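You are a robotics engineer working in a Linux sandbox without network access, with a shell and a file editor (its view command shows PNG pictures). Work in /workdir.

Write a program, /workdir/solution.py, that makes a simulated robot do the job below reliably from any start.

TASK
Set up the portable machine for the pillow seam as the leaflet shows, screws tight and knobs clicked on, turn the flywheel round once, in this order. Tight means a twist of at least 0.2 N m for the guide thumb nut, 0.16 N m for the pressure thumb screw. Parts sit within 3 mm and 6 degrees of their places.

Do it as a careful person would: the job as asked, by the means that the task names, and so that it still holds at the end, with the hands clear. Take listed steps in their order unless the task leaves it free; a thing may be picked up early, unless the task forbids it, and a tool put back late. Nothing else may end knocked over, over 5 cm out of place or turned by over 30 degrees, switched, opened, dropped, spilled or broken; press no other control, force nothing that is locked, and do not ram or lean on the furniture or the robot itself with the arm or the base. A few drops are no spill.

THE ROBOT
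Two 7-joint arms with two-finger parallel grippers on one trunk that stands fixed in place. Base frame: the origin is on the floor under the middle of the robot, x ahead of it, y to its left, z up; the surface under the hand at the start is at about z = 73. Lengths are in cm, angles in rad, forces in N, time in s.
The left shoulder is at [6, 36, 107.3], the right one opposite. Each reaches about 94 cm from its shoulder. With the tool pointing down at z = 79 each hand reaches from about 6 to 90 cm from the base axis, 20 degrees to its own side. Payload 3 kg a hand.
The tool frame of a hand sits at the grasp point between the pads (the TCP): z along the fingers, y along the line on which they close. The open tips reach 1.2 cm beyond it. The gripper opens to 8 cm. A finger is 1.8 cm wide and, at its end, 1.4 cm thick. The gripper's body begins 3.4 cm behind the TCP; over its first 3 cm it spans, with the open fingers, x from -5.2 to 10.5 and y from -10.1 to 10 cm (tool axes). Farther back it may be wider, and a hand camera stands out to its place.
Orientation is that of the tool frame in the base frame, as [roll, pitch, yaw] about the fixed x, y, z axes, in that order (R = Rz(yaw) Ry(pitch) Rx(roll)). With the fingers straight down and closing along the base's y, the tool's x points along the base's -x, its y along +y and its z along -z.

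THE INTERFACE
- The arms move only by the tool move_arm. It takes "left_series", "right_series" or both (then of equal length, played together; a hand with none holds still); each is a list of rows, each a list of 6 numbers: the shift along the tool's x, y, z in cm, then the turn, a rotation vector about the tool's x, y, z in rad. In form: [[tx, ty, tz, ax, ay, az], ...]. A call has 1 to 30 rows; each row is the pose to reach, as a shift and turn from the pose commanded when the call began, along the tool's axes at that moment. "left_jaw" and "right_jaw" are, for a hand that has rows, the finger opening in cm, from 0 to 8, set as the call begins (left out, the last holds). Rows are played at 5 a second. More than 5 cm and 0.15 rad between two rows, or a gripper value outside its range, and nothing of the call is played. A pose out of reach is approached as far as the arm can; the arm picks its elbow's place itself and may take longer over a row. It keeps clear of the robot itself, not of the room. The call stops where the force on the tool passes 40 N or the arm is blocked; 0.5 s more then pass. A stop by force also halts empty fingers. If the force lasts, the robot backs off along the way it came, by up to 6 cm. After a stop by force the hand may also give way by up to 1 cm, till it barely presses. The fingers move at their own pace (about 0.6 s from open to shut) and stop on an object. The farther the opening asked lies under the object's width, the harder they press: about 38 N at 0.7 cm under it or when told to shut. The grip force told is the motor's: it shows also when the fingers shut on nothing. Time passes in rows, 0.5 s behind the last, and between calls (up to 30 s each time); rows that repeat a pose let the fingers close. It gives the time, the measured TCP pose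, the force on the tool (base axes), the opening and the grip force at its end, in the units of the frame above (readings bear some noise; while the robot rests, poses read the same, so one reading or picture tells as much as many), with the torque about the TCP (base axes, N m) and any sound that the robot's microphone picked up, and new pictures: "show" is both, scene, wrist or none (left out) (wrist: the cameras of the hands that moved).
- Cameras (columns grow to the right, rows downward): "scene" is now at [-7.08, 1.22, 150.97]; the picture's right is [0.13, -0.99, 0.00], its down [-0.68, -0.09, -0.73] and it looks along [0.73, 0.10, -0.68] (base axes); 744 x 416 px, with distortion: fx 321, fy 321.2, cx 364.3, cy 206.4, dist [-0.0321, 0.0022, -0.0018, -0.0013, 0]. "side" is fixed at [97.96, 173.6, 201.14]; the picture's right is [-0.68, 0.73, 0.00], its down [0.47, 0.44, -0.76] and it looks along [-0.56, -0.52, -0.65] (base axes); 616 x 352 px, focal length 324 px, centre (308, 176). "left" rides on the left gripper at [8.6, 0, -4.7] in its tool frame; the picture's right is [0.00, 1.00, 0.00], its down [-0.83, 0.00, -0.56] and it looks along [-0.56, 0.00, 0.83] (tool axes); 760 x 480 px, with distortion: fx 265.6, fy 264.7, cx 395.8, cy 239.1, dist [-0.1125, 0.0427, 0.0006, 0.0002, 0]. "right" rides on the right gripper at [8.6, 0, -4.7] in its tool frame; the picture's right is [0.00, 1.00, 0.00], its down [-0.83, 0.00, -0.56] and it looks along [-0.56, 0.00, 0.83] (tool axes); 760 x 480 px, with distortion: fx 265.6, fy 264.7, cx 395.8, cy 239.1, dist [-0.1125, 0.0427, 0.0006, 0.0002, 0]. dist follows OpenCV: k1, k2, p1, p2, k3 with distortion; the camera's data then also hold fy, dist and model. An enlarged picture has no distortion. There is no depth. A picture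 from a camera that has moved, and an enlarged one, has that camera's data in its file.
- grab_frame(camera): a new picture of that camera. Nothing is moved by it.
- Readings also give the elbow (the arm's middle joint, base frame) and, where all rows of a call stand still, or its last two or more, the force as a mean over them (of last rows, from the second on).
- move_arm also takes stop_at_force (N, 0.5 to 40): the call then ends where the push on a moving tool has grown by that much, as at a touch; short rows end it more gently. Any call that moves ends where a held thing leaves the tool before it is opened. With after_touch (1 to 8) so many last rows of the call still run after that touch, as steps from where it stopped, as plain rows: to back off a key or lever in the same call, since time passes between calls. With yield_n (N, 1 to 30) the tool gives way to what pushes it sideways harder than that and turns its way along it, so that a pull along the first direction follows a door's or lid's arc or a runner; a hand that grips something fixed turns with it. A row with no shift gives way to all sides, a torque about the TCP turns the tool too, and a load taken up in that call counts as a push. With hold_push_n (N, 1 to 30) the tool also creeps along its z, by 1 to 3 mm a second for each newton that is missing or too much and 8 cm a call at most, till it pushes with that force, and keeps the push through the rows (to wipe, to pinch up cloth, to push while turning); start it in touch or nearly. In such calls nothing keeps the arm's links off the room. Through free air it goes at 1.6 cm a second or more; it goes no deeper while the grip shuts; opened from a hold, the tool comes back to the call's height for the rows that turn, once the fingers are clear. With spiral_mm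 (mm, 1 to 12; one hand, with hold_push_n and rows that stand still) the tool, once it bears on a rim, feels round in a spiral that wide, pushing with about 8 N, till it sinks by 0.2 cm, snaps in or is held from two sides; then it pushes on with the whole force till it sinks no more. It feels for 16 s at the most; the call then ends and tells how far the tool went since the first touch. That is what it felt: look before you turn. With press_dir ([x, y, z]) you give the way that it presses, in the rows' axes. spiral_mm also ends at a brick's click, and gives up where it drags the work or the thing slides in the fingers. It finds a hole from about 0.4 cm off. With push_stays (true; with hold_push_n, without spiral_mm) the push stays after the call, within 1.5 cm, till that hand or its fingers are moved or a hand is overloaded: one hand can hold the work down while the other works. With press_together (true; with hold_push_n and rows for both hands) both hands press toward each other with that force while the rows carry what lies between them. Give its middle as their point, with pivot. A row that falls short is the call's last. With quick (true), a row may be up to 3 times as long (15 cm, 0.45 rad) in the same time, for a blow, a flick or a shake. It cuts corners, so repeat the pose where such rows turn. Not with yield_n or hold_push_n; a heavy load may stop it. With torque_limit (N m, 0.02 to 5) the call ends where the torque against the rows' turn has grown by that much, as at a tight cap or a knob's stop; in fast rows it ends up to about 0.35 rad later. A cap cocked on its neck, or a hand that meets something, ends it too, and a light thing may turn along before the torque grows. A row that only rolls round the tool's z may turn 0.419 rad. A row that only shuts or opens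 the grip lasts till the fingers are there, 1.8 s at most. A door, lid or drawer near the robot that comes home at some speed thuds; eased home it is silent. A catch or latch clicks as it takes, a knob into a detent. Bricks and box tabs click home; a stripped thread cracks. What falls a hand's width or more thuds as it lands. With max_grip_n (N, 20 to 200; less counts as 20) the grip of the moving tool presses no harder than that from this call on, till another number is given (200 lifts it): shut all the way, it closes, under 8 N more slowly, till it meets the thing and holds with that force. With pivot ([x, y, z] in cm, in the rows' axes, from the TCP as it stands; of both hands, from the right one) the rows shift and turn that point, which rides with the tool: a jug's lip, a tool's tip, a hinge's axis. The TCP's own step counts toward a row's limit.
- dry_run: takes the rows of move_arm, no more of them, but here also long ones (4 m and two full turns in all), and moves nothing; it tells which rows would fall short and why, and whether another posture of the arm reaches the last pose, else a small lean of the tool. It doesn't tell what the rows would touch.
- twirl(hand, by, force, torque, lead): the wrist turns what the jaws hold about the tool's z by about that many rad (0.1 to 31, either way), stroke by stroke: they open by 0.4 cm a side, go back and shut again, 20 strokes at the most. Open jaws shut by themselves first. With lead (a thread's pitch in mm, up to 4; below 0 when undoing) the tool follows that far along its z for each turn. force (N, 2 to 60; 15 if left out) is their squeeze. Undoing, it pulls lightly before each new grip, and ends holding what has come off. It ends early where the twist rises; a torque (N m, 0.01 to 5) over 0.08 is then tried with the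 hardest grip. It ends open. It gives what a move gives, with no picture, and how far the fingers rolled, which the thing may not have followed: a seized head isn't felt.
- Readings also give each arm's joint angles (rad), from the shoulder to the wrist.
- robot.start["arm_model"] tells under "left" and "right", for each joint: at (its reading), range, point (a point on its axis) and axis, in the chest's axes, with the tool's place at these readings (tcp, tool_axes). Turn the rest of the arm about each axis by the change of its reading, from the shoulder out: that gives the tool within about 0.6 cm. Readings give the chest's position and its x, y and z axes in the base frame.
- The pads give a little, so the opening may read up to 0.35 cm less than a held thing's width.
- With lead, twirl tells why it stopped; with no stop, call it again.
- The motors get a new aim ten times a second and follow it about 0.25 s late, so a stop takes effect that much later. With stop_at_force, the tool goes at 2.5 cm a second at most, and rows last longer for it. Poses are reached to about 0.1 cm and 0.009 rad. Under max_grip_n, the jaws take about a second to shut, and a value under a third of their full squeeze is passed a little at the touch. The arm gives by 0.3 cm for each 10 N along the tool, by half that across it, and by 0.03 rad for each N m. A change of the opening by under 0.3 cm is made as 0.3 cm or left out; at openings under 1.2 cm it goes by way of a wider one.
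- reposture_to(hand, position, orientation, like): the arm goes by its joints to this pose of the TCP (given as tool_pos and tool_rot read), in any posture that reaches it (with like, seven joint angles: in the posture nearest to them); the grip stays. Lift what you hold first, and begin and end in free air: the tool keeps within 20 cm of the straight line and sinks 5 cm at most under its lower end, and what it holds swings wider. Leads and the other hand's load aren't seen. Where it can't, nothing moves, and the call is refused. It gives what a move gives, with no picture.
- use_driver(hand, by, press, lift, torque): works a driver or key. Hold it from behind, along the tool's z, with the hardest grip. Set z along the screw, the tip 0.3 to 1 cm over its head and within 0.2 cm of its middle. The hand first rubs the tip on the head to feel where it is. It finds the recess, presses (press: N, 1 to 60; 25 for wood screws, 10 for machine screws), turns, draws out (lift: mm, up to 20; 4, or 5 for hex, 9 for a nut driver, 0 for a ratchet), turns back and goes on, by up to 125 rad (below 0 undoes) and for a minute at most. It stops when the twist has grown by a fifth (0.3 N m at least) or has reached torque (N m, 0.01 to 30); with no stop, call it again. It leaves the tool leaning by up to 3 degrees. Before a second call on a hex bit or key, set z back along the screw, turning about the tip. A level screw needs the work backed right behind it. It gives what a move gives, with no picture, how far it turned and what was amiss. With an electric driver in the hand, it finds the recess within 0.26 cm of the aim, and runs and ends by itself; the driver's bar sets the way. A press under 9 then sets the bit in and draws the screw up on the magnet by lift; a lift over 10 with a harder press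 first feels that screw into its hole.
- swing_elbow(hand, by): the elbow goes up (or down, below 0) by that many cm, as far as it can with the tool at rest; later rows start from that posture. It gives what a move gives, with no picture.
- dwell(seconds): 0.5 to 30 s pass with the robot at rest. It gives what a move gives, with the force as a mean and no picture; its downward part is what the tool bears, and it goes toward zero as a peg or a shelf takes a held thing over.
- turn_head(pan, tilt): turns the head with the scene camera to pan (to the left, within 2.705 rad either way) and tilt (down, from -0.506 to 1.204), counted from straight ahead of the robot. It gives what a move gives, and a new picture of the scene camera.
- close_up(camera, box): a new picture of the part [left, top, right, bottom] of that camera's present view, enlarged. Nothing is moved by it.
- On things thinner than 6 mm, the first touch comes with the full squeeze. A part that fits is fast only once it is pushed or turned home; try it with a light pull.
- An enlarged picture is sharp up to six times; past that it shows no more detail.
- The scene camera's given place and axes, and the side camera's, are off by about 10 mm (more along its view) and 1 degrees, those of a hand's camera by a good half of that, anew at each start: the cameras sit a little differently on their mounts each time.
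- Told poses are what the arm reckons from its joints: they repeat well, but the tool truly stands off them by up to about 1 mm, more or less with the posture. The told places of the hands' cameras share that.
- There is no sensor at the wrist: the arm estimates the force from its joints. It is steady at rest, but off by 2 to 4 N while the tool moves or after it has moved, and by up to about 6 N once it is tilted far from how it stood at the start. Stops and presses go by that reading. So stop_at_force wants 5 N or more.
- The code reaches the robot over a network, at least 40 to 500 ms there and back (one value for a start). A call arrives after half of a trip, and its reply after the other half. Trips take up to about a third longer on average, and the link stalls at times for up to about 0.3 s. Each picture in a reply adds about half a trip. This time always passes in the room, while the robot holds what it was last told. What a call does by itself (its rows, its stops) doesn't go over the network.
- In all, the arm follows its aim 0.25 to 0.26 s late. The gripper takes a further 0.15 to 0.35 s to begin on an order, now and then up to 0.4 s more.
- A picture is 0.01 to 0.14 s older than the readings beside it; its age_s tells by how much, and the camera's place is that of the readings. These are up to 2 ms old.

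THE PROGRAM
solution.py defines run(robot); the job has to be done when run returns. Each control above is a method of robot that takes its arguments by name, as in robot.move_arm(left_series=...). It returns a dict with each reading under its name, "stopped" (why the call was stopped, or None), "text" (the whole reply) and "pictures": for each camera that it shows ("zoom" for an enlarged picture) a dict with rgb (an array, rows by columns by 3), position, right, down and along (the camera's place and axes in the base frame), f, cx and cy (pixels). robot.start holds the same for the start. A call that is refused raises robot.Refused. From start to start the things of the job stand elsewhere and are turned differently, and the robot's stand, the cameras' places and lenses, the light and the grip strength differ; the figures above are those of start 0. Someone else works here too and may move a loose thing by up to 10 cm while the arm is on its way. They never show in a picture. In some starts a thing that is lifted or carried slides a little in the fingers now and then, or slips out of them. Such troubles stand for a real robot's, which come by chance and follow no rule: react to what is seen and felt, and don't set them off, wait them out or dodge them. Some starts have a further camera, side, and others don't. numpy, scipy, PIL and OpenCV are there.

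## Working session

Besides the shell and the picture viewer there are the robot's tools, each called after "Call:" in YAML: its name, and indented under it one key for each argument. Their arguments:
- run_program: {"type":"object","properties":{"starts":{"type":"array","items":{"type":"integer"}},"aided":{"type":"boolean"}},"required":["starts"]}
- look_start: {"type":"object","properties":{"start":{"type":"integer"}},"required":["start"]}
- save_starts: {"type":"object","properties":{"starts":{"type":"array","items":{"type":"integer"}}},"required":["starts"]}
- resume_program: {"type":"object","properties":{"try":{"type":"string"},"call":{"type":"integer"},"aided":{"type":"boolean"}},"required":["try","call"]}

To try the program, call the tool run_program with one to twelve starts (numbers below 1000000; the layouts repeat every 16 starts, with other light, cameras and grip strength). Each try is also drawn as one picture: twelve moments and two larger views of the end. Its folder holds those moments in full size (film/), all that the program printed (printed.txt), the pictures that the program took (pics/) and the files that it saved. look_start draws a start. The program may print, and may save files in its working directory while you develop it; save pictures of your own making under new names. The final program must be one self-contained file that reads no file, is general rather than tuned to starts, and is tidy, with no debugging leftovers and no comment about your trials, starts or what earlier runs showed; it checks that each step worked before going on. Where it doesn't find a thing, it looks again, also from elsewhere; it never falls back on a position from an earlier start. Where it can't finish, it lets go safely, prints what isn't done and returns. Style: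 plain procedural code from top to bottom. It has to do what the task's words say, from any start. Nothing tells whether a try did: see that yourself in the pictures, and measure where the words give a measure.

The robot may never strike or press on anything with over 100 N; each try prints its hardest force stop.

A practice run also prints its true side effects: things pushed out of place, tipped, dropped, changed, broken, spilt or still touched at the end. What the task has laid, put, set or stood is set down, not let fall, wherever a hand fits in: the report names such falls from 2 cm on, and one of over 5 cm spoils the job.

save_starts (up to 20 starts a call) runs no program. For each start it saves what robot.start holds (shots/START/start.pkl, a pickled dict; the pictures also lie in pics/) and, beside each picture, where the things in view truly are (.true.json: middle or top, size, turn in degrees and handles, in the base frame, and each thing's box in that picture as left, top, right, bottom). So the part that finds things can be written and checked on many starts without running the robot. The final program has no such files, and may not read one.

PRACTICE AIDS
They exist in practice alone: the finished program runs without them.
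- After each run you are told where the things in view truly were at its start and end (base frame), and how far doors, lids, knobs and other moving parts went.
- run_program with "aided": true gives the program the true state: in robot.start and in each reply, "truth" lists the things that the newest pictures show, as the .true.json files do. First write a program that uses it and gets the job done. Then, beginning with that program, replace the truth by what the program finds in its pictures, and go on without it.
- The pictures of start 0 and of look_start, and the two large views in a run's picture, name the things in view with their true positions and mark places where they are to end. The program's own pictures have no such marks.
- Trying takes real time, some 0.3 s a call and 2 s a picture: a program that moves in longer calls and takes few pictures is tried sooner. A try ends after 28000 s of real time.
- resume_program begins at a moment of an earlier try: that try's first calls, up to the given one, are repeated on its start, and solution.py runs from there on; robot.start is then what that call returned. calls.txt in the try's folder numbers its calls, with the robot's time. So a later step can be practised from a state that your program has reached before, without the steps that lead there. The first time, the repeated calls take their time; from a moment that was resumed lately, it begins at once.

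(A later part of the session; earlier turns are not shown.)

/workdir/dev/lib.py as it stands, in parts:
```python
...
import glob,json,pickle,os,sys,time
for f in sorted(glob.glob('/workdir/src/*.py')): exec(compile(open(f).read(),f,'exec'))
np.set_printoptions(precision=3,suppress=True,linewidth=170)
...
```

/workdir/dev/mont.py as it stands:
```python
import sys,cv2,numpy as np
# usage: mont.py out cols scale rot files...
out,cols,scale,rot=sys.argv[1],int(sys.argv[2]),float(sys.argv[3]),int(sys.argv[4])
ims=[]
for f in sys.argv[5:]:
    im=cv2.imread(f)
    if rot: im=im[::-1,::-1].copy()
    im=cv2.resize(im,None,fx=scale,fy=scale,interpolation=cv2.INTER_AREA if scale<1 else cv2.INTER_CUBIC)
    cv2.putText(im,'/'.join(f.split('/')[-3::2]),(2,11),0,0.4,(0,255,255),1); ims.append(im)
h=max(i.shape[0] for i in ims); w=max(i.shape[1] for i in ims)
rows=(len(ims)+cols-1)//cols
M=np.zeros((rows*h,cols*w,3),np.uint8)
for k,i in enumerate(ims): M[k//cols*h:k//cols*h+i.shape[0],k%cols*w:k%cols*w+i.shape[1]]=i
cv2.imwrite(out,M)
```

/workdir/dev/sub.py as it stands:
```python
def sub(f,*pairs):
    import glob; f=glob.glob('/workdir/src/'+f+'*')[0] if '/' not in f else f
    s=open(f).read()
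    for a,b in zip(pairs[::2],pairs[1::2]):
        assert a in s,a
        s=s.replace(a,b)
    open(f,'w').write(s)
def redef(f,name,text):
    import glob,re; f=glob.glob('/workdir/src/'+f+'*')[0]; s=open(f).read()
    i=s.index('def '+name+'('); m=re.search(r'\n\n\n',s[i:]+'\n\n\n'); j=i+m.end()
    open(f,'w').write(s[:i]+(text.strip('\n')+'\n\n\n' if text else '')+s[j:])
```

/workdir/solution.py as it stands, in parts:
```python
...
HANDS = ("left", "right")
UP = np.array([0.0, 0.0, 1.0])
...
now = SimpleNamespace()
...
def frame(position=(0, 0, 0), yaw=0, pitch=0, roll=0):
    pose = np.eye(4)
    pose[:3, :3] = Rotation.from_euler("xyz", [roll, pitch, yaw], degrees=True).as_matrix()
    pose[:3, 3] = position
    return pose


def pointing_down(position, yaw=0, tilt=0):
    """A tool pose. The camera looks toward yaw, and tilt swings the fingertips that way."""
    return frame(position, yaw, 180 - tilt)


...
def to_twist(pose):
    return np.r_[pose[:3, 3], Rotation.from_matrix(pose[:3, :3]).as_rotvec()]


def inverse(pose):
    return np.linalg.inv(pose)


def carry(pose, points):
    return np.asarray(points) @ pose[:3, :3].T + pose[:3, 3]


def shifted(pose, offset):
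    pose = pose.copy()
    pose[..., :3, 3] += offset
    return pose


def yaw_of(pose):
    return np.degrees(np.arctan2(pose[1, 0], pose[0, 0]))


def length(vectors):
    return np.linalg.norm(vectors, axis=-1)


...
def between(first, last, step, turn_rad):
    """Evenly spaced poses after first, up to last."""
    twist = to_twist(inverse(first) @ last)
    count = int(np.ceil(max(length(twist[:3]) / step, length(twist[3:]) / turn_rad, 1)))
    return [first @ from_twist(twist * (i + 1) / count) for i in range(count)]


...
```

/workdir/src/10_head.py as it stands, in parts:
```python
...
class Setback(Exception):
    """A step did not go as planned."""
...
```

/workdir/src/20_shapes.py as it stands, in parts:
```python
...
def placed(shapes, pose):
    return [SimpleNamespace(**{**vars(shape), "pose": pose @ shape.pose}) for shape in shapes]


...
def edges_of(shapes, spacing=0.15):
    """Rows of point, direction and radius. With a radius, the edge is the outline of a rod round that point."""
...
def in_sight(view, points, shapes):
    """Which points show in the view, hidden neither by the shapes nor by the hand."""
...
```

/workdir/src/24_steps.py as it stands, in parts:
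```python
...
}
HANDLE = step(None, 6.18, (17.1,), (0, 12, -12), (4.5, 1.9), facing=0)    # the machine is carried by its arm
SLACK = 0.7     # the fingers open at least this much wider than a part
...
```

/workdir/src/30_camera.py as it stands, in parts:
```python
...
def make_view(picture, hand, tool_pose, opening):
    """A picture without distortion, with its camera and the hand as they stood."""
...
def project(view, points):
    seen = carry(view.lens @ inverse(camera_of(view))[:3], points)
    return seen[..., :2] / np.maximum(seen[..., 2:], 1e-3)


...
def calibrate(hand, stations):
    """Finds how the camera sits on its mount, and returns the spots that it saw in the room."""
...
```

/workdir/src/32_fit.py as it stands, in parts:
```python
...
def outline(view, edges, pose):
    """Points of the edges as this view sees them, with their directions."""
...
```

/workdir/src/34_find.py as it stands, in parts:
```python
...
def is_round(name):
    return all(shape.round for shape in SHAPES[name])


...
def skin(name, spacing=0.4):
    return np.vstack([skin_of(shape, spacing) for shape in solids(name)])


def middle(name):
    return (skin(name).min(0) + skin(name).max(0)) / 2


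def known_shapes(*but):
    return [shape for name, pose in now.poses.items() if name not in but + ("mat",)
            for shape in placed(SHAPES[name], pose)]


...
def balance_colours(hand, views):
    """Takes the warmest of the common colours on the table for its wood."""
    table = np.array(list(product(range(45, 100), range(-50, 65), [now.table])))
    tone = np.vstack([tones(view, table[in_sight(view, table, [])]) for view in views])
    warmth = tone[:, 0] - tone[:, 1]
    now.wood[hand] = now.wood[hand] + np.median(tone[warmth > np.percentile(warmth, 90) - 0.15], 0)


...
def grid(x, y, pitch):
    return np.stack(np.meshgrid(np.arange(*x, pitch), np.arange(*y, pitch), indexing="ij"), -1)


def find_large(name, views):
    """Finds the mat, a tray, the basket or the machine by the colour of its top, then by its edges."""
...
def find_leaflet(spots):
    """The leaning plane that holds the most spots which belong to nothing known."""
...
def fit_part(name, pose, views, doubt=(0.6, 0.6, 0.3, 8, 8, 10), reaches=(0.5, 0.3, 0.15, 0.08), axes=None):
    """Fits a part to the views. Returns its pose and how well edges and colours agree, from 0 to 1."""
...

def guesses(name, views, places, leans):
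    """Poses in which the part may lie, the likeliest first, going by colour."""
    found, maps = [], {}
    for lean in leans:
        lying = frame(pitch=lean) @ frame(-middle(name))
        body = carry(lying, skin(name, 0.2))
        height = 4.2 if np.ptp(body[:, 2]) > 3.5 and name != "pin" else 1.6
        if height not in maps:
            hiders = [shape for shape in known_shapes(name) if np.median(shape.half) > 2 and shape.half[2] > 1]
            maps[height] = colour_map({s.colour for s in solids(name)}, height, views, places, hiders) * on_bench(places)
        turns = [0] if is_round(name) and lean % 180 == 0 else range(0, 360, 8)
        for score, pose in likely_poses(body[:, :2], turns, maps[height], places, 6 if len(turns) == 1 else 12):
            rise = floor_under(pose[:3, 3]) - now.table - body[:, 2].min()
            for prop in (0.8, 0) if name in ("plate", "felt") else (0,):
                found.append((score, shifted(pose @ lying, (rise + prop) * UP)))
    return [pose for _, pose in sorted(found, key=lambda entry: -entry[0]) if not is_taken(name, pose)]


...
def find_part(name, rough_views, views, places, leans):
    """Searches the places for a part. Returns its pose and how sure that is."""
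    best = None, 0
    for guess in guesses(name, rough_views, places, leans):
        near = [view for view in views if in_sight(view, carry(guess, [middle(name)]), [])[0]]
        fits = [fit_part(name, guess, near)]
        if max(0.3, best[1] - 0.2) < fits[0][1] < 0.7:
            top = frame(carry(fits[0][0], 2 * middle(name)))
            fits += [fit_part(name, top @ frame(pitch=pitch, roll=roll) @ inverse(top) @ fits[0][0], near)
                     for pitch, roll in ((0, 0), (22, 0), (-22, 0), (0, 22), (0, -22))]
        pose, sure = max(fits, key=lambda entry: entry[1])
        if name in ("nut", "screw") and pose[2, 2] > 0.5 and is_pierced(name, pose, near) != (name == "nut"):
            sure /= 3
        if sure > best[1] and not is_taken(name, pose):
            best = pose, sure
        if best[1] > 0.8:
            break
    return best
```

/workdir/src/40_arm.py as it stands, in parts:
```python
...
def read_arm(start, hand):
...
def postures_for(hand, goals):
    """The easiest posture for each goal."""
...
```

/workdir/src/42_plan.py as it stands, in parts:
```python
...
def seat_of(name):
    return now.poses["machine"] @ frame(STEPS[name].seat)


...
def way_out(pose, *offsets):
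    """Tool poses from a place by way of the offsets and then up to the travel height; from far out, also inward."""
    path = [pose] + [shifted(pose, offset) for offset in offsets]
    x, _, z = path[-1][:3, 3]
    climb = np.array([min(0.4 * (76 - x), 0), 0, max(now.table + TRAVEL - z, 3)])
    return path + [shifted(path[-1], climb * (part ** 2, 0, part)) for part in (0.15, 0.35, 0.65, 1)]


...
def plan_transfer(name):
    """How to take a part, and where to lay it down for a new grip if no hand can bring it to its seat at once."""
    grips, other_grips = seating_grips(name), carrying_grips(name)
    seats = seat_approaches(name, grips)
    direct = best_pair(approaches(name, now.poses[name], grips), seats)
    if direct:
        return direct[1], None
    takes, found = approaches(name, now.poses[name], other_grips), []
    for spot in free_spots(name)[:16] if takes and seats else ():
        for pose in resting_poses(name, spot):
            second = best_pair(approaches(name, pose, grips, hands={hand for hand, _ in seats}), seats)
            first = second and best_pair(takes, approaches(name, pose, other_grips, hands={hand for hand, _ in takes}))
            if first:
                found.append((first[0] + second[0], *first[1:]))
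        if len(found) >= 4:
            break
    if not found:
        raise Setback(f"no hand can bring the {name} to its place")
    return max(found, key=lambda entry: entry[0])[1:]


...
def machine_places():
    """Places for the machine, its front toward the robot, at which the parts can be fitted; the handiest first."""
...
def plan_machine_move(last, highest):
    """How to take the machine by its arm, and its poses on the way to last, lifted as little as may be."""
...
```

```bash
cd /workdir; cat > src/50_move.py <<'E'
# ---------------------------------------------------------------- moving and looking

def call(control, **arguments):
    reply = getattr(now.robot, control)(**arguments)
    now.calls += 1  # DEBUG
    if "left_tool_pos" in reply:
        now.readings = reply
        if reply.get("heard") or [k for k in reply if "reach" in k or "leant" in k]: log("!!", control, reply.get("heard"), [k for k in reply if "reach" in k or "leant" in k])  # DEBUG
    return reply


def tool(hand):
    roll, pitch, yaw = np.degrees(now.readings[hand + "_tool_rot"])
    return frame(now.readings[hand + "_tool_pos"], yaw, pitch, roll)


def opening(hand):
    return now.readings[hand + "_grip_width"]


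def move(hand, *poses, step=4.0, turn_rad=0.13, jaw=None, **options):
    """Moves the tool through the poses. Returns whether it got there without a stop."""
    start = tool(hand)
    path = [pose for first, last in zip((start,) + poses, poses) for pose in between(first, last, step, turn_rad)]
    if jaw is not None:
        options[hand + "_jaw"] = float(np.clip(jaw, 0, 8))
    while path:
        rows, path = path[:30], path[30:]
        options[hand + "_series"] = [to_twist(inverse(start) @ pose).tolist() for pose in rows]
        if call("move_arm", **options)["stopped"]:
            log("stopped", now.readings["stopped"], now.readings[hand + "_ft_force"], "short by", rows[-1][:3, 3] - tool(hand)[:3, 3])  # DEBUG
            return False
        start = rows[-1]
    return True


def go(hand, *poses, **options):
    if not move(hand, *poses, **options):
        raise Setback(f"the {hand} hand met something on its way")


def settle(hand, pose):
    """Takes out what is left between the tool's position and that of the pose."""
    for _ in range(3):
        left = pose[:3, 3] - tool(hand)[:3, 3]
        if length(left) > 0.035:
            go(hand, shifted(tool(hand), left))


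def set_jaw(hand, width, force=40):
    move(hand, *[tool(hand)] * 5, jaw=width, max_grip_n=force)


def rise(hand):
    if tool(hand)[2, 3] < now.table + TRAVEL - 2:
        go(hand, *way_out(tool(hand))[1:], step=3)


def swing_to(hand, pose, posture=None):
    """Takes the arm over the table, by its joints, to a pose at the travel height."""
    rise(hand)
    posture = postures_for(hand, pose[None])[0] if posture is None else posture
    call("reposture_to", hand=hand, position=pose[:3, 3].tolist(), like=posture.tolist(),
         orientation=Rotation.from_matrix(pose[:3, :3]).as_euler("xyz").tolist())
    if abs(now.readings[hand + "_joint angles"] - posture).max() > 0.15: log("swing off", now.readings[hand + "_joint angles"], posture, now.readings["stopped"])  # DEBUG
    if length(tool(hand)[:3, 3] - pose[:3, 3]) > 2:
        raise Setback(f"the {hand} hand met something on its way")


def park(hand):
    pose = pointing_down((40, 48 if hand == "left" else -46, now.table + TRAVEL))
    if length(tool(hand)[:3, 3] - pose[:3, 3]) > 2:
        swing_to(hand, pose)


def travel(hand, pose, posture=None):
    park(HANDS[hand == "left"])
    swing_to(hand, pose, posture)


def look(hand, box=None):
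    reply = call("close_up", camera=hand, box=box) if box else call("grab_frame", camera=hand)
    return make_view(reply["pictures"]["zoom" if box else hand], hand, tool(hand), round(opening(hand), 1))


def look_at(hand, points):
    """An enlarged view of the points."""
    first = now.robot.start["pictures"][hand] if "arm_model" in now.robot.start else now.first[hand]  # DEBUG
    first = now.first[hand]
    seen = carry(inverse(tool(hand) @ first.mount @ now.mount_error[hand]), points)
    slopes = np.clip(seen[:, :2] / np.maximum(seen[:, 2:], 1), -1.5, 1.5)
    pixels = cv2.projectPoints(np.c_[slopes, np.ones(len(seen))], np.zeros(3), np.zeros(3), first.lens, first.dist)[0][:, 0]
    half = first.size / 2 * np.clip(np.max((np.ptp(pixels, axis=0) + 24) / first.size), 0.22, 1)
    centre = np.clip((pixels.min(0) + pixels.max(0)) / 2, half, first.size - half)
    return look(hand, np.r_[centre - half, centre + half].astype(int).tolist())


def look_all_round(hand):
    """A whole view and four enlarged ones that tile it."""
    call("dwell", seconds=0.5)
    width, height = now.first[hand].size
    return [look(hand)] + [look(hand, [int(x * width), int(y * height), int((x + 0.4) * width), int((y + 0.4) * height)])
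                           for x, y in product((0.12, 0.52), (0, 0.29))]


E
cat > src/52_survey.py <<'E'
def survey():
    """Looks over the whole bench with both hands, calibrates their cameras and finds everything."""
    stations, spots = [], []
    for hand, side in zip(HANDS, (1, -1)):
        own = []
        for x, y, yaw, tilt in ((56, 7, -20, -5), (62, 19, 70, -10), (68, 27, 0, -30), (62, 36, -80, 0), (52, 35, 0, 5)):
            travel(hand, pointing_down((x, 5 + side * y, now.table + TRAVEL - 1), side * yaw, tilt))
            own.append(look_all_round(hand))
        spots.append(calibrate(hand, [views[1:] for views in own]))
        balance_colours(hand, [views[0] for views in own])
        stations += own
    spots, whole, tiles = np.vstack(spots), [views[0] for views in stations], sum([views[1:] for views in stations], [])
    now.table = np.median(spots[abs(spots[:, 2] - now.table) < 2.5, 2])
    now.table = np.median(spots[abs(spots[:, 2] - now.table) < 0.4, 2])
    log("table", now.table, [to_twist(now.mount_error[h]) for h in HANDS])  # DEBUG
    for name in ("machine", "mat", *TRAYS, "basket"):
        pose, sure = find_large(name, whole)
        if sure > 0.4:
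            now.poses[name] = pose
        log("found", name, "%.2f" % sure, err(name))  # DEBUG
    now.poses["leaflet"] = find_leaflet(spots)
    for name in SEARCH_ORDER:
        pose, sure = find_part(name, whole, tiles, grid((25, 115), (-70, 95), 0.3), (PIN_LEAN, 0) if name == "pin" else (0,))
        if sure > 0.5:
            now.poses[name] = pose
        log("found", name, "%.2f" % sure, err(name))  # DEBUG


E
cat > src/60_work.py <<'E'
# ---------------------------------------------------------------- handling

def refit_machine(views, spot, *but):
    """Corrects the machine's pose by what the views show round a spot on it."""
    machine = now.poses["machine"]
    pose, share = fit(SHAPES["machine"], machine, views, (0.5, 0.5, 0.15, 0.05, 0.05, 1.5), machine @ frame(spot),
                      (0.5, 0.25, 0.12, 0.06), known_shapes("machine", *but), 9)
    log("machine %.2f" % share, to_twist(inverse(machine @ frame(spot)) @ pose @ frame(spot)) * DEG, err("machine", pose, spot))  # DEBUG
    keep(views, "machine", pose)  # DEBUG
    if share < 0.3:
        raise Setback("the machine is not where it was")
    now.poses["machine"] = pose


def around(pose, radius):
    return pose[:3, 3] + radius * np.array(list(product((-1, 1), (-1, 1), (-0.3, 0.5))))


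def close_on(name, approach):
    """Comes down on a thing, looking at it on the way, and grips it."""
    hand, grip, views = approach.hand, inverse(approach.part) @ approach.tool, []
    now.poses[name] = approach.part
    travel(hand, approach.top, approach.posture)
    go(hand, shifted(approach.tool, 11 * UP), jaw=approach.opening)
    for height in (4, 0, 0):
        if name == "machine":
            views.append(look(hand))
            refit_machine(views, (*HANDLE.at, 20))
        else:
            views.append(look_at(hand, carry(now.poses[name], skin(name))))
            pose, sure = fit_resting(name, now.poses[name], views)
            log("seen %.2f" % sure, pose[:3, 3] - now.poses[name][:3, 3], err(name, pose)); keep(views[-1:], name, pose)  # DEBUG
            if sure < 0.4 or length(pose[:3, 3] - approach.part[:3, 3]) > 1:
                raise Setback(f"the {name} is not where it was")
            now.poses[name] = pose
        if len(views) < 3:
            go(hand, shifted(now.poses[name] @ grip, height * UP), stop_at_force=12)
    settle(hand, now.poses[name] @ grip)
    set_jaw(hand, 0, {"machine": 200, "felt": 20}.get(name, 40))
    held = inverse(tool(hand)) @ now.poses.pop(name)
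    held[1, 3] -= (held @ grip)[1, 3]
    now.load = SimpleNamespace(name=name, hand=hand, held=held, width=approach.width, opening=approach.opening)
    log("gripped", opening(hand), approach.width)  # DEBUG
    check_grip()


def check_grip():
    if abs(opening(now.load.hand) + 0.1 - now.load.width) > 0.35:
        raise Setback(f"the {now.load.name} is not in the fingers")


def load_pose():
    return tool(now.load.hand) @ now.load.held


def refit_load(view):
    """Looks how the part now sits in the fingers."""
    check_grip()
    load = now.load
    pose, sure = fit_part(load.name, load_pose(), [view], (0.1, 0.1, 0.1, 1.5, 4, 1.5), (0.4, 0.2, 0.1, 0.05), view.tool)
    log("in hand %.2f" % sure, to_twist(inverse(view.tool) @ pose @ inverse(load.held)) * DEG, err(load.name, pose)); keep([view], load.name, pose)  # DEBUG
    load.held = inverse(view.tool) @ pose


def let_go(wider=None):
    load = now.load
    now.poses[load.name] = load_pose()
    set_jaw(load.hand, wider or load.opening)
    now.load = None


def lower(pose):
    """Lowers the load gently toward a pose, till it bears on something. Returns how far above the pose it is."""
    hand = now.load.hand
    depth = load_pose()[2, 3] - pose[2, 3] + 0.15
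    move(hand, shifted(tool(hand), -depth * UP), step=0.18, stop_at_force=7)
    log("lowered", load_pose()[:3, 3] - pose[:3, 3], now.readings[hand + "_ft_force"], err(now.load.name, load_pose()))  # DEBUG
    return load_pose()[2, 3] - pose[2, 3]


def set_down(approach):
    hand, name = approach.hand, now.load.name
    travel(hand, approach.top, approach.posture)
    go(hand, shifted(approach.tool, 3 * UP), step=3)
    refit_load(look_at(hand, carry(load_pose(), skin(name))))
    go(hand, shifted(approach.part @ inverse(now.load.held), 0.7 * UP), stop_at_force=12)
    lower(approach.part)
    let_go(approach.opening)
    now.poses[name] = approach.part


def move_machine():
    """Turns the machine so that its front faces the robot, unless it stands well as it is."""
    for count, last in enumerate(machine_places()):
        if np.allclose(last, now.poses["machine"]):
            return
        plan = plan_machine_move(last, 4.5 + count)
        if plan:
            break
    else:
        raise Setback("there is no room to turn the machine")
    take, path = plan
    log("machine to", last[:3, 3], yaw_of(last), path[0, 2, 3] - now.table)  # DEBUG
    close_on("machine", take)
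    tools = path @ inverse(now.load.held)
    go(take.hand, shifted(tool(take.hand), (tools[0, 2, 3] - take.tool[2, 3]) * UP), step=0.5)
    check_grip()
    go(take.hand, *shifted(tools, tool(take.hand)[:3, 3] - tools[0, :3, 3]), step=1.5, turn_rad=0.09)
    check_grip()
    move(take.hand, shifted(tool(take.hand), (last[2, 3] - path[0, 2, 3]) * UP), step=0.3)
    let_go(8)
    now.poses["machine"] = frame((*now.poses["machine"][:2, 3], now.table), yaw_of(now.poses["machine"]))
    views = []
    for _ in range(2):
        go(take.hand, shifted(tool(take.hand), 7.5 * UP))
        views.append(look(take.hand))
    now.poses["machine"], share = fit(SHAPES["machine"], now.poses["machine"], views, (1, 1, 0.05, 0.01, 0.01, 3), None, (1.0, 0.5, 0.25))
    log("machine set %.2f" % share, err("machine"))  # DEBUG


def line_up(target, views):
    """Holds the load just over its seat. target is the seat in the machine's frame."""
    name, hand, way = now.load.name, now.load.hand, STEPS[now.load.name]
    views.append(look_at(hand, np.vstack([carry(load_pose(), skin(name)), around(seat_of(name), 3.2)])))
    refit_load(views[-1])
    refit_machine(views, way.seat)
    return shifted(now.poses["machine"] @ target, way.rise * UP)


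def aim_for(pose):
    """The tool's pose that puts the load at this one. A round part's small lean is left as it is."""
    load = now.load
    exact = pose @ inverse(load.held)
    if is_round(load.name) and length(to_twist(inverse(exact) @ load.planned)[3:]) < 0.1:
        return shifted(load.planned, pose[:3, 3] - (load.planned @ load.held)[:3, 3])
    return exact


def seat(approach):
    name, hand, way = now.load.name, approach.hand, STEPS[now.load.name]
    target = inverse(now.poses["machine"]) @ shifted(approach.part, -way.sinks * UP)
    now.load.planned = approach.tool
    away, views = now.poses["machine"][:3, :3] @ way.away, []
    travel(hand, approach.top, approach.posture)
    over = shifted(now.poses["machine"] @ target, way.rise * UP)
    for offset in (away + 8 * UP, away + 1 * UP):
        go(hand, shifted(aim_for(over), offset), step=3)
        over = line_up(target, views)
    go(hand, shifted(aim_for(over), away * (1, 1, 0)), aim_for(over), stop_at_force=8)
    over = line_up(target, views)
    settle(hand, shifted(tool(hand), over[:3, 3] - load_pose()[:3, 3]))
    gap = lower(shifted(seat_of(name), way.sinks * UP))
    if way.push:
        move(hand, *[tool(hand)] * 8, hold_push_n=way.push)
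        log("pushed", load_pose()[:3, 3] - seat_of(name)[:3, 3], now.readings[hand + "_ft_force"])  # DEBUG
    if name == "nut":
        tighten_nut(hand)
    if name == "screw":
        tighten_screw(hand)
    let_go(approach.opening)
    go(hand, shifted(tool(hand), (way.rise + 0.3) * UP))
    views = [look_at(hand, carry(seat_of(name), skin(name)))]
    go(hand, shifted(tool(hand), away), shifted(tool(hand), away + 7 * UP))
    views.append(look_at(hand, carry(seat_of(name), skin(name))))
    pose, sure = fit_part(name, now.poses["machine"] @ target, views, (0.2, 0.2, 0.4, 5, 5, 5), (0.4, 0.2, 0.1, 0.05))
    log("SEATED", name, "%.2f" % sure, to_twist(inverse(now.poses["machine"] @ target) @ pose) * DEG, "true", on_machine(name)); keep(views, name, pose)  # DEBUG
    now.poses[name] = seat_of(name)


def tighten_nut(hand):
    pass


def tighten_screw(hand):
    for _ in range(3):
        reply = call("twirl", hand=hand, by=31, lead=1, torque=0.25, force=20)
        log(reply["text"][:900], on_machine("screw"))  # DEBUG
        if reply["stopped"]:
            return


def mount(name):
    for _ in range(2):
        take, put, seated = plan_transfer(name)
        log("plan", name, descr(take), descr(put), seated)  # DEBUG
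        close_on(name, take)
        go(take.hand, shifted(tool(take.hand), 3 * UP), step=1)
        refit_load(look_at(take.hand, carry(load_pose(), skin(name))))
        if seated:
            return seat(put)
        set_down(put)


E
cat > src/90_run.py <<'E'
# ---------------------------------------------------------------- the job

def begin(robot):
    vars(now).update(robot=robot, readings=robot.start, table=73.0, poses={}, load=None, first={},
                     mount_error={hand: np.eye(4) for hand in HANDS}, wood={hand: np.zeros(3) for hand in HANDS})
    now.arms = {hand: read_arm(robot.start, hand) for hand in HANDS}
    for hand in HANDS:
        picture = robot.start["pictures"][hand]
        view = make_view(picture, hand, tool(hand), 8)
        now.first[hand] = SimpleNamespace(mount=inverse(view.tool) @ view.told, lens=view.lens,
                                          dist=np.array(picture.get("dist", [0.0] * 5)), size=np.array(view.image.shape[1::-1]))


def run(robot):
    if not restore(robot): begin(robot)  # DEBUG
    for name in ("survey", "machine", *STEPS):
        if checkpoint(name): continue  # DEBUG
        if name == "survey":
            survey()
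        elif name == "machine":
            move_machine()
        else:
            mount(name)
E
cat > dev/debug.py <<'E'

# ---- debugging aids
import pickle, base64, zlib, time as _time
np.set_printoptions(precision=2, suppress=True, linewidth=200)
DEG = np.array([1, 1, 1, 57.3, 57.3, 57.3])
AB={'portable machine':'machine','bobbin case':'case','wound bobbin':'bobbin','throat plate':'plate','bobbin cover':'cover','half-inch edge guide':'guide','guide thumb nut':'nut','bed extension':'extension','width knob':'width knob','tension knob':'tension knob','pressure thumb screw':'screw','spare bobbin':'spare bobbin','spool holder pin':'pin','spool felt':'felt','top spool':'spool','spool cap':'cap'}
now.calls = 0; now.done_stages = []; TRUTH = {}; KEPT = [0]
def log(*a): print("[%d %.0fs]" % (now.calls, now.readings.get("time", 0)), *a)
_call = call
def call(control, **arguments):
    reply = _call(control, **arguments)
    t = reply.get("truth")
    if t:
        for th in (t["things"] if isinstance(t, dict) and "things" in t else t):
            if th["name"] in AB: TRUTH[AB[th["name"]]] = th
    return reply
def err(name, pose=None, spot=None):
    pose = now.poses.get(name) if pose is None else pose
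    if name not in TRUTH or pose is None: return ""
    t = TRUTH[name]
    if name == "machine":
        s = (0, 0, 0) if spot is None else spot
        return "ERR %s yaw %.1f" % (carry(pose, s) - carry(frame((*t["centre"][:2], t["centre"][2] - 11.2), t["yaw"]), s), (yaw_of(pose) - t["yaw"] + 180) % 360 - 180)
    return "ERR %s tilt %.0f/%d" % (carry(pose, middle(name)) - t["centre"], np.degrees(np.arccos(min(1, pose[2, 2]))), t["tilt"])
def on_machine(name):
    if name not in TRUTH or "machine" not in TRUTH: return ""
    m, t = TRUTH["machine"], TRUTH[name]
    return "%s yaw %.0f tilt %d" % (carry(inverse(frame((*m["centre"][:2], m["centre"][2] - 11.2), m["yaw"])), t["centre"]) - middle(name) - STEPS[name].seat, t["yaw"] - m["yaw"], t["tilt"])
def descr(a):
    T=a.tool; y=np.degrees(np.arctan2(-T[0,1],T[1,1])); t=np.degrees(np.arctan2(-T[2,0],-T[2,2]))
    return '%s(%.0f,%.0f) y%.0f t%.0f m%.1f'%(a.hand[0],T[0,3],T[1,3],y,t,a.merit)
def keep(views, name, pose):
    for v in views:
        p,a=outline(v,edges_of(SHAPES[name]),pose); k=in_sight(v,p,placed(SHAPES[name],pose)+known_shapes(name)); im=v.image.copy()
        for q in np.round(project(v,p[k])).astype(int): im[q[1],q[0]]=(255,0,255); im[q[1],q[0]+1]=(255,255,0)
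        KEPT[0]+=1; cv2.imwrite("k%03d_%03d_%s.jpg"%(now.calls,KEPT[0],name.replace(" ","")),im[::-1,::-1,::-1])
def checkpoint(name):
    if name in now.done_stages or name in SKIP: return True
    pickle.dump({k: v for k, v in vars(now).items() if k not in ("robot", "readings")}, open("state_%s.pkl" % name.replace(" ", ""), "wb"))
    now.done_stages.append(name); log("=====", name)
    if name == STOP: raise SystemExit
    return False
def restore(robot):
    if "arm_model" in robot.start and robot.start.get("time", 0) == 0: return False
    vars(now).update(pickle.loads(zlib.decompress(base64.b64decode(STATE))), robot=robot, readings=robot.start)
    return True
E
cat > dev/build.py <<'E'
import glob,sys,base64,zlib,pickle,argparse
p=argparse.ArgumentParser(); p.add_argument('--state'); p.add_argument('--stop'); p.add_argument('--skip',default=''); p.add_argument('--extra'); p.add_argument('--final',action='store_true'); a=p.parse_args()
s=''.join(open(f).read().rstrip('\n')+'\n\n\n' for f in sorted(glob.glob('/workdir/src/*.py'))).rstrip('\n')+'\n'
if a.final: s=''.join(l.replace('# FINAL ','') for l in s.splitlines(True) if '# DEBUG' not in l)
else:
    s+=open('/workdir/dev/debug.py').read()+'STOP=%r; SKIP=%r\n'%(a.stop,a.skip.split(','))
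    if a.state:
        b=open(a.state,'rb').read(); s+='STATE=%r\n'%base64.b64encode(zlib.compress(b)); print('resume at call',pickle.loads(b)['calls'])
    if a.extra: s+=open(a.extra).read()
compile(s,'solution.py','exec'); open('/workdir/solution.py','w').write(s)
E
python3 - <<'E'
exec(open('dev/sub.py').read())
sub('42','return direct[1], None','return *direct[1:], True','return max(found, key=lambda entry: entry[0])[1:]','return *max(found, key=lambda entry: entry[0])[1:], False')
sub('24','HANDLE =','''SEARCH_ORDER = ("extension", "spool", "cap", "width knob", "tension knob", "felt", "spare bobbin", "case", "cover", "plate",
                "guide", "bobbin", "pin", "nut", "screw")    # the plainest to see first
HANDLE =''')
sub('34','def guesses','''def fit_resting(name, pose, views):
    """Fits a part that lies about. It is taken to stand upright unless it clearly leans."""
    free = fit_part(name, pose, views)
    if free[0][2, 2] < 0.94:
        return free
    centre = carry(free[0], middle(name))
    upright = fit_part(name, frame(centre, yaw_of(free[0])) @ frame(-middle(name)), views, (0.6, 0.6, 0.2, 0.01, 0.01, 10))
    return upright if upright[1] > free[1] - 0.08 or free[0][2, 2] > 0.997 else free


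def guesses''','fits = [fit_part(name, guess, near)]','fits = [fit_resting(name, guess, near)]','fits += [fit_part(name, top','fits += [fit_resting(name, top')
E
python3 dev/build.py; grep -n '"truth"' -r dev/base0.py | head -3; grep -n "truth" dev/base0.py | head
```

```text
22:    extra={k:v for k,v in S.last.items() if not(k.startswith('left_') or k.startswith('right_') or k in('text','pictures','truth','chest position','chest axes','head pan, tilt'))}
60:    extra={k:v for k,v in S.last.items() if not(k.startswith('left_') or k.startswith('right_') or 'joints allow' in k or k.startswith('stopped') or k in('time','text','pictures','truth','chest position','chest axes','head pan, tilt'))}
72:    t=[t for t in S.last['truth'] if t['name']==n][0]
```

Call:
run_program:
  starts: [8]
  aided: true

```text
start 8: the program crashed; ended at 238 s after 170 calls; force stops 0; side effects: pm machine is still touched; pm plate is still touched; picture: runs/017_start8/film.png
truly, at the start (base frame, cm): portable machine middle [69.7, 0.1, 84.2], turned -126.0 degrees; bobbin case middle [56.8, 28.0, 74.4], turned -90.0 degrees; wound bobbin middle [56.8, 34.0, 74.3], turned -90.0 degrees; throat plate middle [66.3, 28.5, 74.7], turned -90.0 degrees; bobbin cover middle [56.8, 39.7, 74.5], turned -90.0 degrees; half-inch edge guide middle [77.6, 29.0, 74.3], turned -90.0 degrees; bed extension middle [74.2, 39.0, 75.6], turned -90.0 degrees; spool felt middle [71.8, -28.5, 74.7], turned -90.0 degrees; top spool middle [58.9, -34.8, 75.9], turned 42.0 degrees; spare bobbin middle [58.7, -42.7, 73.6], turned -107.0 degrees; guide thumb nut middle [62.5, 38.5, 74.4], turned -90.0 degrees; pressure thumb screw middle [79.2, -36.5, 74.5], turned -90.0 degrees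; tension knob middle [70.1, -22.3, 73.8], turned 99.0 degrees; width knob middle [86.0, -29.1, 73.8], turned 111.0 degrees; spool holder pin middle [75.3, -33.8, 74.5], turned 49.0 degrees; spool cap middle [63.8, -29.7, 74.3], turned -160.0 degrees
truly, at the end (base frame, cm): portable machine middle [66.3, 4.0, 84.2], turned -90.0 degrees; bobbin case middle [62.9, 13.3, 77.5], turned -179.0 degrees; wound bobbin middle [62.9, 13.3, 77.6], turned 179.0 degrees; throat plate middle [62.8, 13.5, 79.3], turned -87.0 degrees; bobbin cover middle [56.8, 39.7, 74.5], turned -90.0 degrees; half-inch edge guide middle [77.6, 29.0, 74.3], turned -90.0 degrees; bed extension middle [74.2, 39.0, 75.6], turned -90.0 degrees; spool felt middle [71.8, -28.5, 74.7], turned -90.0 degrees; top spool middle [58.9, -34.8, 75.9], turned 42.0 degrees; spare bobbin middle [58.7, -42.7, 73.6], turned -107.0 degrees; guide thumb nut middle [62.5, 38.5, 74.4], turned -90.0 degrees; pressure thumb screw middle [79.2, -36.5, 74.5], turned -90.0 degrees; tension knob middle [70.1, -22.3, 73.8], turned 99.0 degrees; width knob middle [86.0, -29.1, 73.8], turned 111.0 degrees; spool holder pin middle [75.3, -33.8, 74.5], turned 49.0 degrees; spool cap middle [63.8, -29.7, 74.3], turned -160.0 degrees
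RR [-0.15  0.14  0.12] tilt 0/1
[138 187s] machine 0.81 [-0.01  0.   -0.06 -0.   -0.01  0.12] ERR [-0.29  0.2  -0.01] yaw 0.5
[140 188s] in hand 0.89 [-0.05  0.   -0.   -0.05 -0.2   0.02] ERR [-0.1   0.09  0.11] tilt 0/1
[140 188s] machine 0.71 [-0.   -0.    0.01 -0.04  0.   -0.01] ERR [-0.29  0.2  -0.  ] yaw 0.5
[142 193s] in hand 0.89 [-0.01 -0.   -0.01 -0.09 -0.04  0.06] ERR [-0.19  0.07  0.14] tilt 0/1
[142 193s] machine 0.67 [ 0.    0.   -0.   -0.04  0.01 -0.01] ERR [-0.29  0.2  -0.  ] yaw 0.5
[146 198s] lowered [-0.06 -0.01  0.02] [-1.4, 1.2, 2.3] ERR [-0.11  0.14  0.09] tilt 0/1
[151 202s] SEATED bobbin 0.39 [ 0.09  0.1   0.07  2.53 -2.44  0.02] true [ 0.05 -0.14 -0.08] yaw 269 tilt 0
[151 202s] ===== plate
[151 202s] plan plate l(64,29) y-0 t31 m2.4 l(63,13) y0 t31 m2.0 True
[156 213s] seen 0.90 [ 0.06  0.01 -0.06] ERR [ 0.06  0.05 -0.01] tilt 0/0
[158 217s] seen 0.91 [-0.04 -0.01  0.07] ERR [0.01 0.04 0.05] tilt 0/0
[160 219s] seen 0.92 [ 0.02  0.   -0.02] ERR [0.03 0.04 0.04] tilt 0/0
[161 222s] gripped 5.52 5.6
[163 223s] in hand 0.72 [ 0.02 -0.05 -0.06  1.04  0.46  1.67] ERR [-0.04 -0.11 -0.06] tilt 1/0
[167 232s] in hand 0.76 [ 0.03 -0.04  0.09  0.32  0.02  0.77] ERR [-0.05 -0.19 -0.02] tilt 0/0
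[167 232s] machine 0.76 [ 0.08  0.16 -0.1   0.03  0.   -0.4 ] ERR [-0.13  0.03 -0.1 ] yaw 0.1
[169 234s] in hand 0.77 [ 0.04 -0.   -0.    0.38  0.06  0.68] ERR [-0.08 -0.23 -0.06] tilt 0/1
[169 234s] machine 0.72 [ 0.01  0.05 -0.03  0.03 -0.01  0.16] ERR [-0.09  0.03 -0.13] yaw 0.3
[170 238s] stopped stopped in row 3 (left hand): the force on the tool changed by as much as was asked; the commanded pose now lies on the row's line, as far along as the tool got [-0.5, -1.7, 0.0] short by [ 1.93  0.04 -0.05]
Traceback (most recent call last):
  File "solution.py", line 1300, in run
    mount(name)
    ~~~~~^^^^^^
  File "solution.py", line 1274, in mount
    return seat(put)
  File "solution.py", line 1233, in seat
    go(hand, shifted(aim_for(over), away * (1, 1, 0)), aim_for(over), stop_at_force=8)
    ~~^^^^^^^^^^^^^^^^^^^^^^^^^^^^^^^^^^^^^^^^^^^^^^^^^^^^^^^^^^^^^^^^^^^^^^^^^^^^^^^^
  File "solution.py", line 990, in go
    raise Setback(f"the {hand} hand met something on its way")
<run_path>.Setback: the left hand met something on its way
```

```bash
cd /workdir; wc -l src/*.py | tail -1; head -70 runs/017_start8/printed.txt | cut -c1-150; ls runs/017_start8 | tail -20 | tr '\n' ' '; python3 dev/mont.py pics/a.png 3 0.66 0 $(ls runs/017_start8/k1[56]*jpg | tail -12 | head -12)
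```

```text
 1299 total
[0 0s] ===== survey
[72 51s] table 73.09914197743122 [array([-0.24, -0.19,  0.12,  0.  ,  0.01, -0.  ]), array([-0.24,  0.2 ,  0.34, -0.  ,  0.  , -0.  ])]
[72 51s] found machine 0.74 ERR [-0.13  0.04 -0.04] yaw 0.2
[72 51s] found mat 0.86 
[72 51s] found wide tray 0.82 
[72 51s] found narrow tray 0.75 
[72 51s] found basket 0.66 
[72 51s] found extension 0.87 ERR [-0.01  0.05  0.01] tilt 0/0
[72 51s] found spool 0.89 ERR [0.08 0.   0.04] tilt 0/0
[72 51s] found cap 0.65 ERR [0.08 0.03 0.16] tilt 0/0
[72 51s] found width knob 0.87 ERR [0.13 0.09 0.18] tilt 0/0
[72 51s] found tension knob 0.76 ERR [0.01 0.06 0.16] tilt 0/0
[72 51s] found felt 0.85 ERR [0.08 0.05 0.07] tilt 0/0
[72 51s] found spare bobbin 0.88 ERR [ 0.08 -0.06  0.04] tilt 0/0
[72 51s] found case 0.84 ERR [-0.    0.06 -0.04] tilt 0/0
[72 51s] found cover 0.92 ERR [-0.01  0.07 -0.07] tilt 0/0
[72 51s] found plate 0.78 ERR [-0.    0.04  0.04] tilt 0/0
[72 51s] found guide 0.82 ERR [-0.03 -0.04  0.04] tilt 0/0
[72 51s] found bobbin 0.90 ERR [-0.    0.06  0.05] tilt 0/0
[72 51s] found pin 0.82 ERR [0.09 0.04 0.18] tilt 97/99
[72 51s] found nut 0.86 ERR [0.   0.06 0.06] tilt 0/0
[72 51s] found screw 0.73 ERR [0.15 0.04 0.15] tilt 0/0
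[72 51s] ===== machine
[72 51s] machine to [66.   4.  73.1] -89.99999999999999 1.865355411205769
[76 89s] machine 0.81 [-0.08  0.06  0.04 -0.    0.   -0.26] ERR [-0.03  0.07  0.01] yaw -0.1
[78 93s] machine 0.74 [-0.01  0.    0.01 -0.01  0.01 -0.  ] ERR [-0.02  0.08  0.01] yaw -0.1
[80 95s] machine 0.68 [ 0.   -0.   -0.01 -0.   -0.    0.04] ERR [-0.02  0.07 -0.  ] yaw -0.1
[81 98s] gripped 6.21 6.18
[89 113s] machine set 0.89 ERR [-0.02  0.06  0.06] yaw 0.1
[89 113s] ===== case
[89 113s] plan case r(57,28) y60 t34 m6.9 r(63,13) y0 t34 m3.8 True
[93 123s] seen 0.68 [-0.05 -0.12  0.16] ERR [-0.05 -0.06  0.12] tilt 0/0
[95 126s] seen 0.71 [ 0.    0.02 -0.03] ERR [-0.05 -0.04  0.09] tilt 0/0
[97 129s] seen 0.77 [-0.01 -0.03  0.03] ERR [-0.06 -0.07  0.13] tilt 0/0
[101 134s] gripped 3.27 3.4
[103 136s] in hand 0.92 [-0.03 -0.   -0.01  0.09  0.35 -0.06] ERR [-0.02 -0.1   0.19] tilt 0/0
[107 143s] in hand 0.89 [-0.04 -0.1   0.1   0.06  0.18 -0.02] ERR [-0.15  0.01  0.1 ] tilt 0/0
[107 143s] machine 0.83 [-0.02 -0.24 -0.04  0.01  0.01  0.32] ERR [-0.28  0.07  0.01] yaw 0.4
[109 145s] in hand 0.90 [-0.01  0.04 -0.03 -0.05  0.02  0.01] ERR [-0.12  0.01  0.1 ] tilt 0/0
[109 145s] machine 0.74 [-0.01  0.    0.   -0.03 -0.01 -0.09] ERR [-0.27  0.08  0.02] yaw 0.3
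[111 149s] in hand 0.90 [-0.    0.01  0.01  0.13 -0.18 -0.09] ERR [-0.12  0.06  0.13] tilt 0/0
[111 149s] machine 0.68 [-0.01 -0.02  0.03 -0.    0.01  0.07] ERR [-0.3   0.09  0.05] yaw 0.4
[115 155s] lowered [ 0.02 -0.01  0.01] [-2.4, -0.9, 3.0] ERR [-0.14  0.03  0.14] tilt 0/1
[120 159s] SEATED case 0.48 [-0.02  0.09 -0.05  0.17  0.03  0.  ] true [-0.15 -0.14 -0.12] yaw -89 tilt 0
[120 159s] ===== bobbin
[120 159s] plan bobbin r(57,34) y45 t34 m6.7 r(63,13) y0 t34 m3.8 True
[124 167s] seen 0.90 [-0.13 -0.16  0.15] ERR [-0.13 -0.09  0.21] tilt 0/0
[126 170s] seen 0.91 [ 0.05  0.06 -0.11] ERR [-0.08 -0.03  0.1 ] tilt 0/0
[128 173s] seen 0.74 [-0.06 -0.07  0.11] ERR [-0.14 -0.1   0.21] tilt 0/0
[132 178s] gripped 1.89 2.04
[134 180s] in hand 0.94 [ 0.08 -0.03  0.09 -0.03  0.61  0.02] ERR [-0.16 -0.1   0.16] tilt 1/0
[138 187s] in hand 0.86 [-0.03 -0.04  0.08  0.05  0.53 -0.06] ERR [-0.15  0.14  0.12] tilt 0/1
[138 187s] machine 0.81 [-0.01  0.   -0.06 -0.   -0.01  0.12] ERR [-0.29  0.2  -0.01] yaw 0.5
[140 188s] in hand 0.89 [-0.05  0.   -0.   -0.05 -0.2   0.02] ERR [-0.1   0.09  0.11] tilt 0/1
[140 188s] machine 0.71 [-0.   -0.    0.01 -0.04  0.   -0.01] ERR [-0.29  0.2  -0.  ] yaw 0.5
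[142 193s] in hand 0.89 [-0.01 -0.   -0.01 -0.09 -0.04  0.06] ERR [-0.19  0.07  0.14] tilt 0/1
[142 193s] machine 0.67 [ 0.    0.   -0.   -0.04  0.01 -0.01] ERR [-0.29  0.2  -0.  ] yaw 0.5
[146 198s] lowered [-0.06 -0.01  0.02] [-1.4, 1.2, 2.3] ERR [-0.11  0.14  0.09] tilt 0/1
[151 202s] SEATED bobbin 0.39 [ 0.09  0.1   0.07  2.53 -2.44  0.02] true [ 0.05 -0.14 -0.08] yaw 269 tilt 0
[151 202s] ===== plate
[151 202s] plan plate l(64,29) y-0 t31 m2.4 l(63,13) y0 t31 m2.0 True
[156 213s] seen 0.90 [ 0.06  0.01 -0.06] ERR [ 0.06  0.05 -0.01] tilt 0/0
[158 217s] seen 0.91 [-0.04 -0.01  0.07] ERR [0.01 0.04 0.05] tilt 0/0
[160 219s] seen 0.92 [ 0.02  0.   -0.02] ERR [0.03 0.04 0.04] tilt 0/0
[161 222s] gripped 5.52 5.6
[163 223s] in hand 0.72 [ 0.02 -0.05 -0.06  1.04  0.46  1.67] ERR [-0.04 -0.11 -0.06] tilt 1/0
[167 232s] in hand 0.76 [ 0.03 -0.04  0.09  0.32  0.02  0.77] ERR [-0.05 -0.19 -0.02] tilt 0/0
[167 232s] machine 0.76 [ 0.08  0.16 -0.1   0.03  0.   -0.4 ] ERR [-0.13  0.03 -0.1 ] yaw 0.1
[169 234s] in hand 0.77 [ 0.04 -0.   -0.    0.38  0.06  0.68] ERR [-0.08 -0.23 -0.06] tilt 0/1
[169 234s] machine 0.72 [ 0.01  0.05 -0.03  0.03 -0.01  0.16] ERR [-0.09  0.03 -0.13] yaw 0.3
k142_034_machine.jpg k151_035_bobbin.jpg k151_036_bobbin.jpg k156_037_plate.jpg k158_038_plate.jpg k160_039_plate.jpg k163_040_plate.jpg k167_041_plate.jpg k167_042_machine.jpg k169_043_plate.jpg k169_044_machine.jpg k169_045_machine.jpg pics printed.txt solution.py state_bobbin.pkl state_case.pkl state_machine.pkl state_plate.pkl state_survey.pkl 
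```

```bash
cd /workdir; wc -l src/*.py; cd runs/017_start8; python3 ../../dev/mont.py /workdir/pics/a.png 2 1 0 k160_039_plate.jpg k169_043_plate.jpg k142_034_machine.jpg k151_035_bobbin.jpg
```

```text
   83 src/10_head.py
  115 src/20_shapes.py
   83 src/22_models.py
   37 src/24_steps.py
   77 src/30_camera.py
   68 src/32_fit.py
  196 src/34_find.py
  124 src/40_arm.py
  167 src/42_plan.py
  105 src/50_move.py
   28 src/52_survey.py
  193 src/60_work.py
   23 src/90_run.py
 1299 total
```

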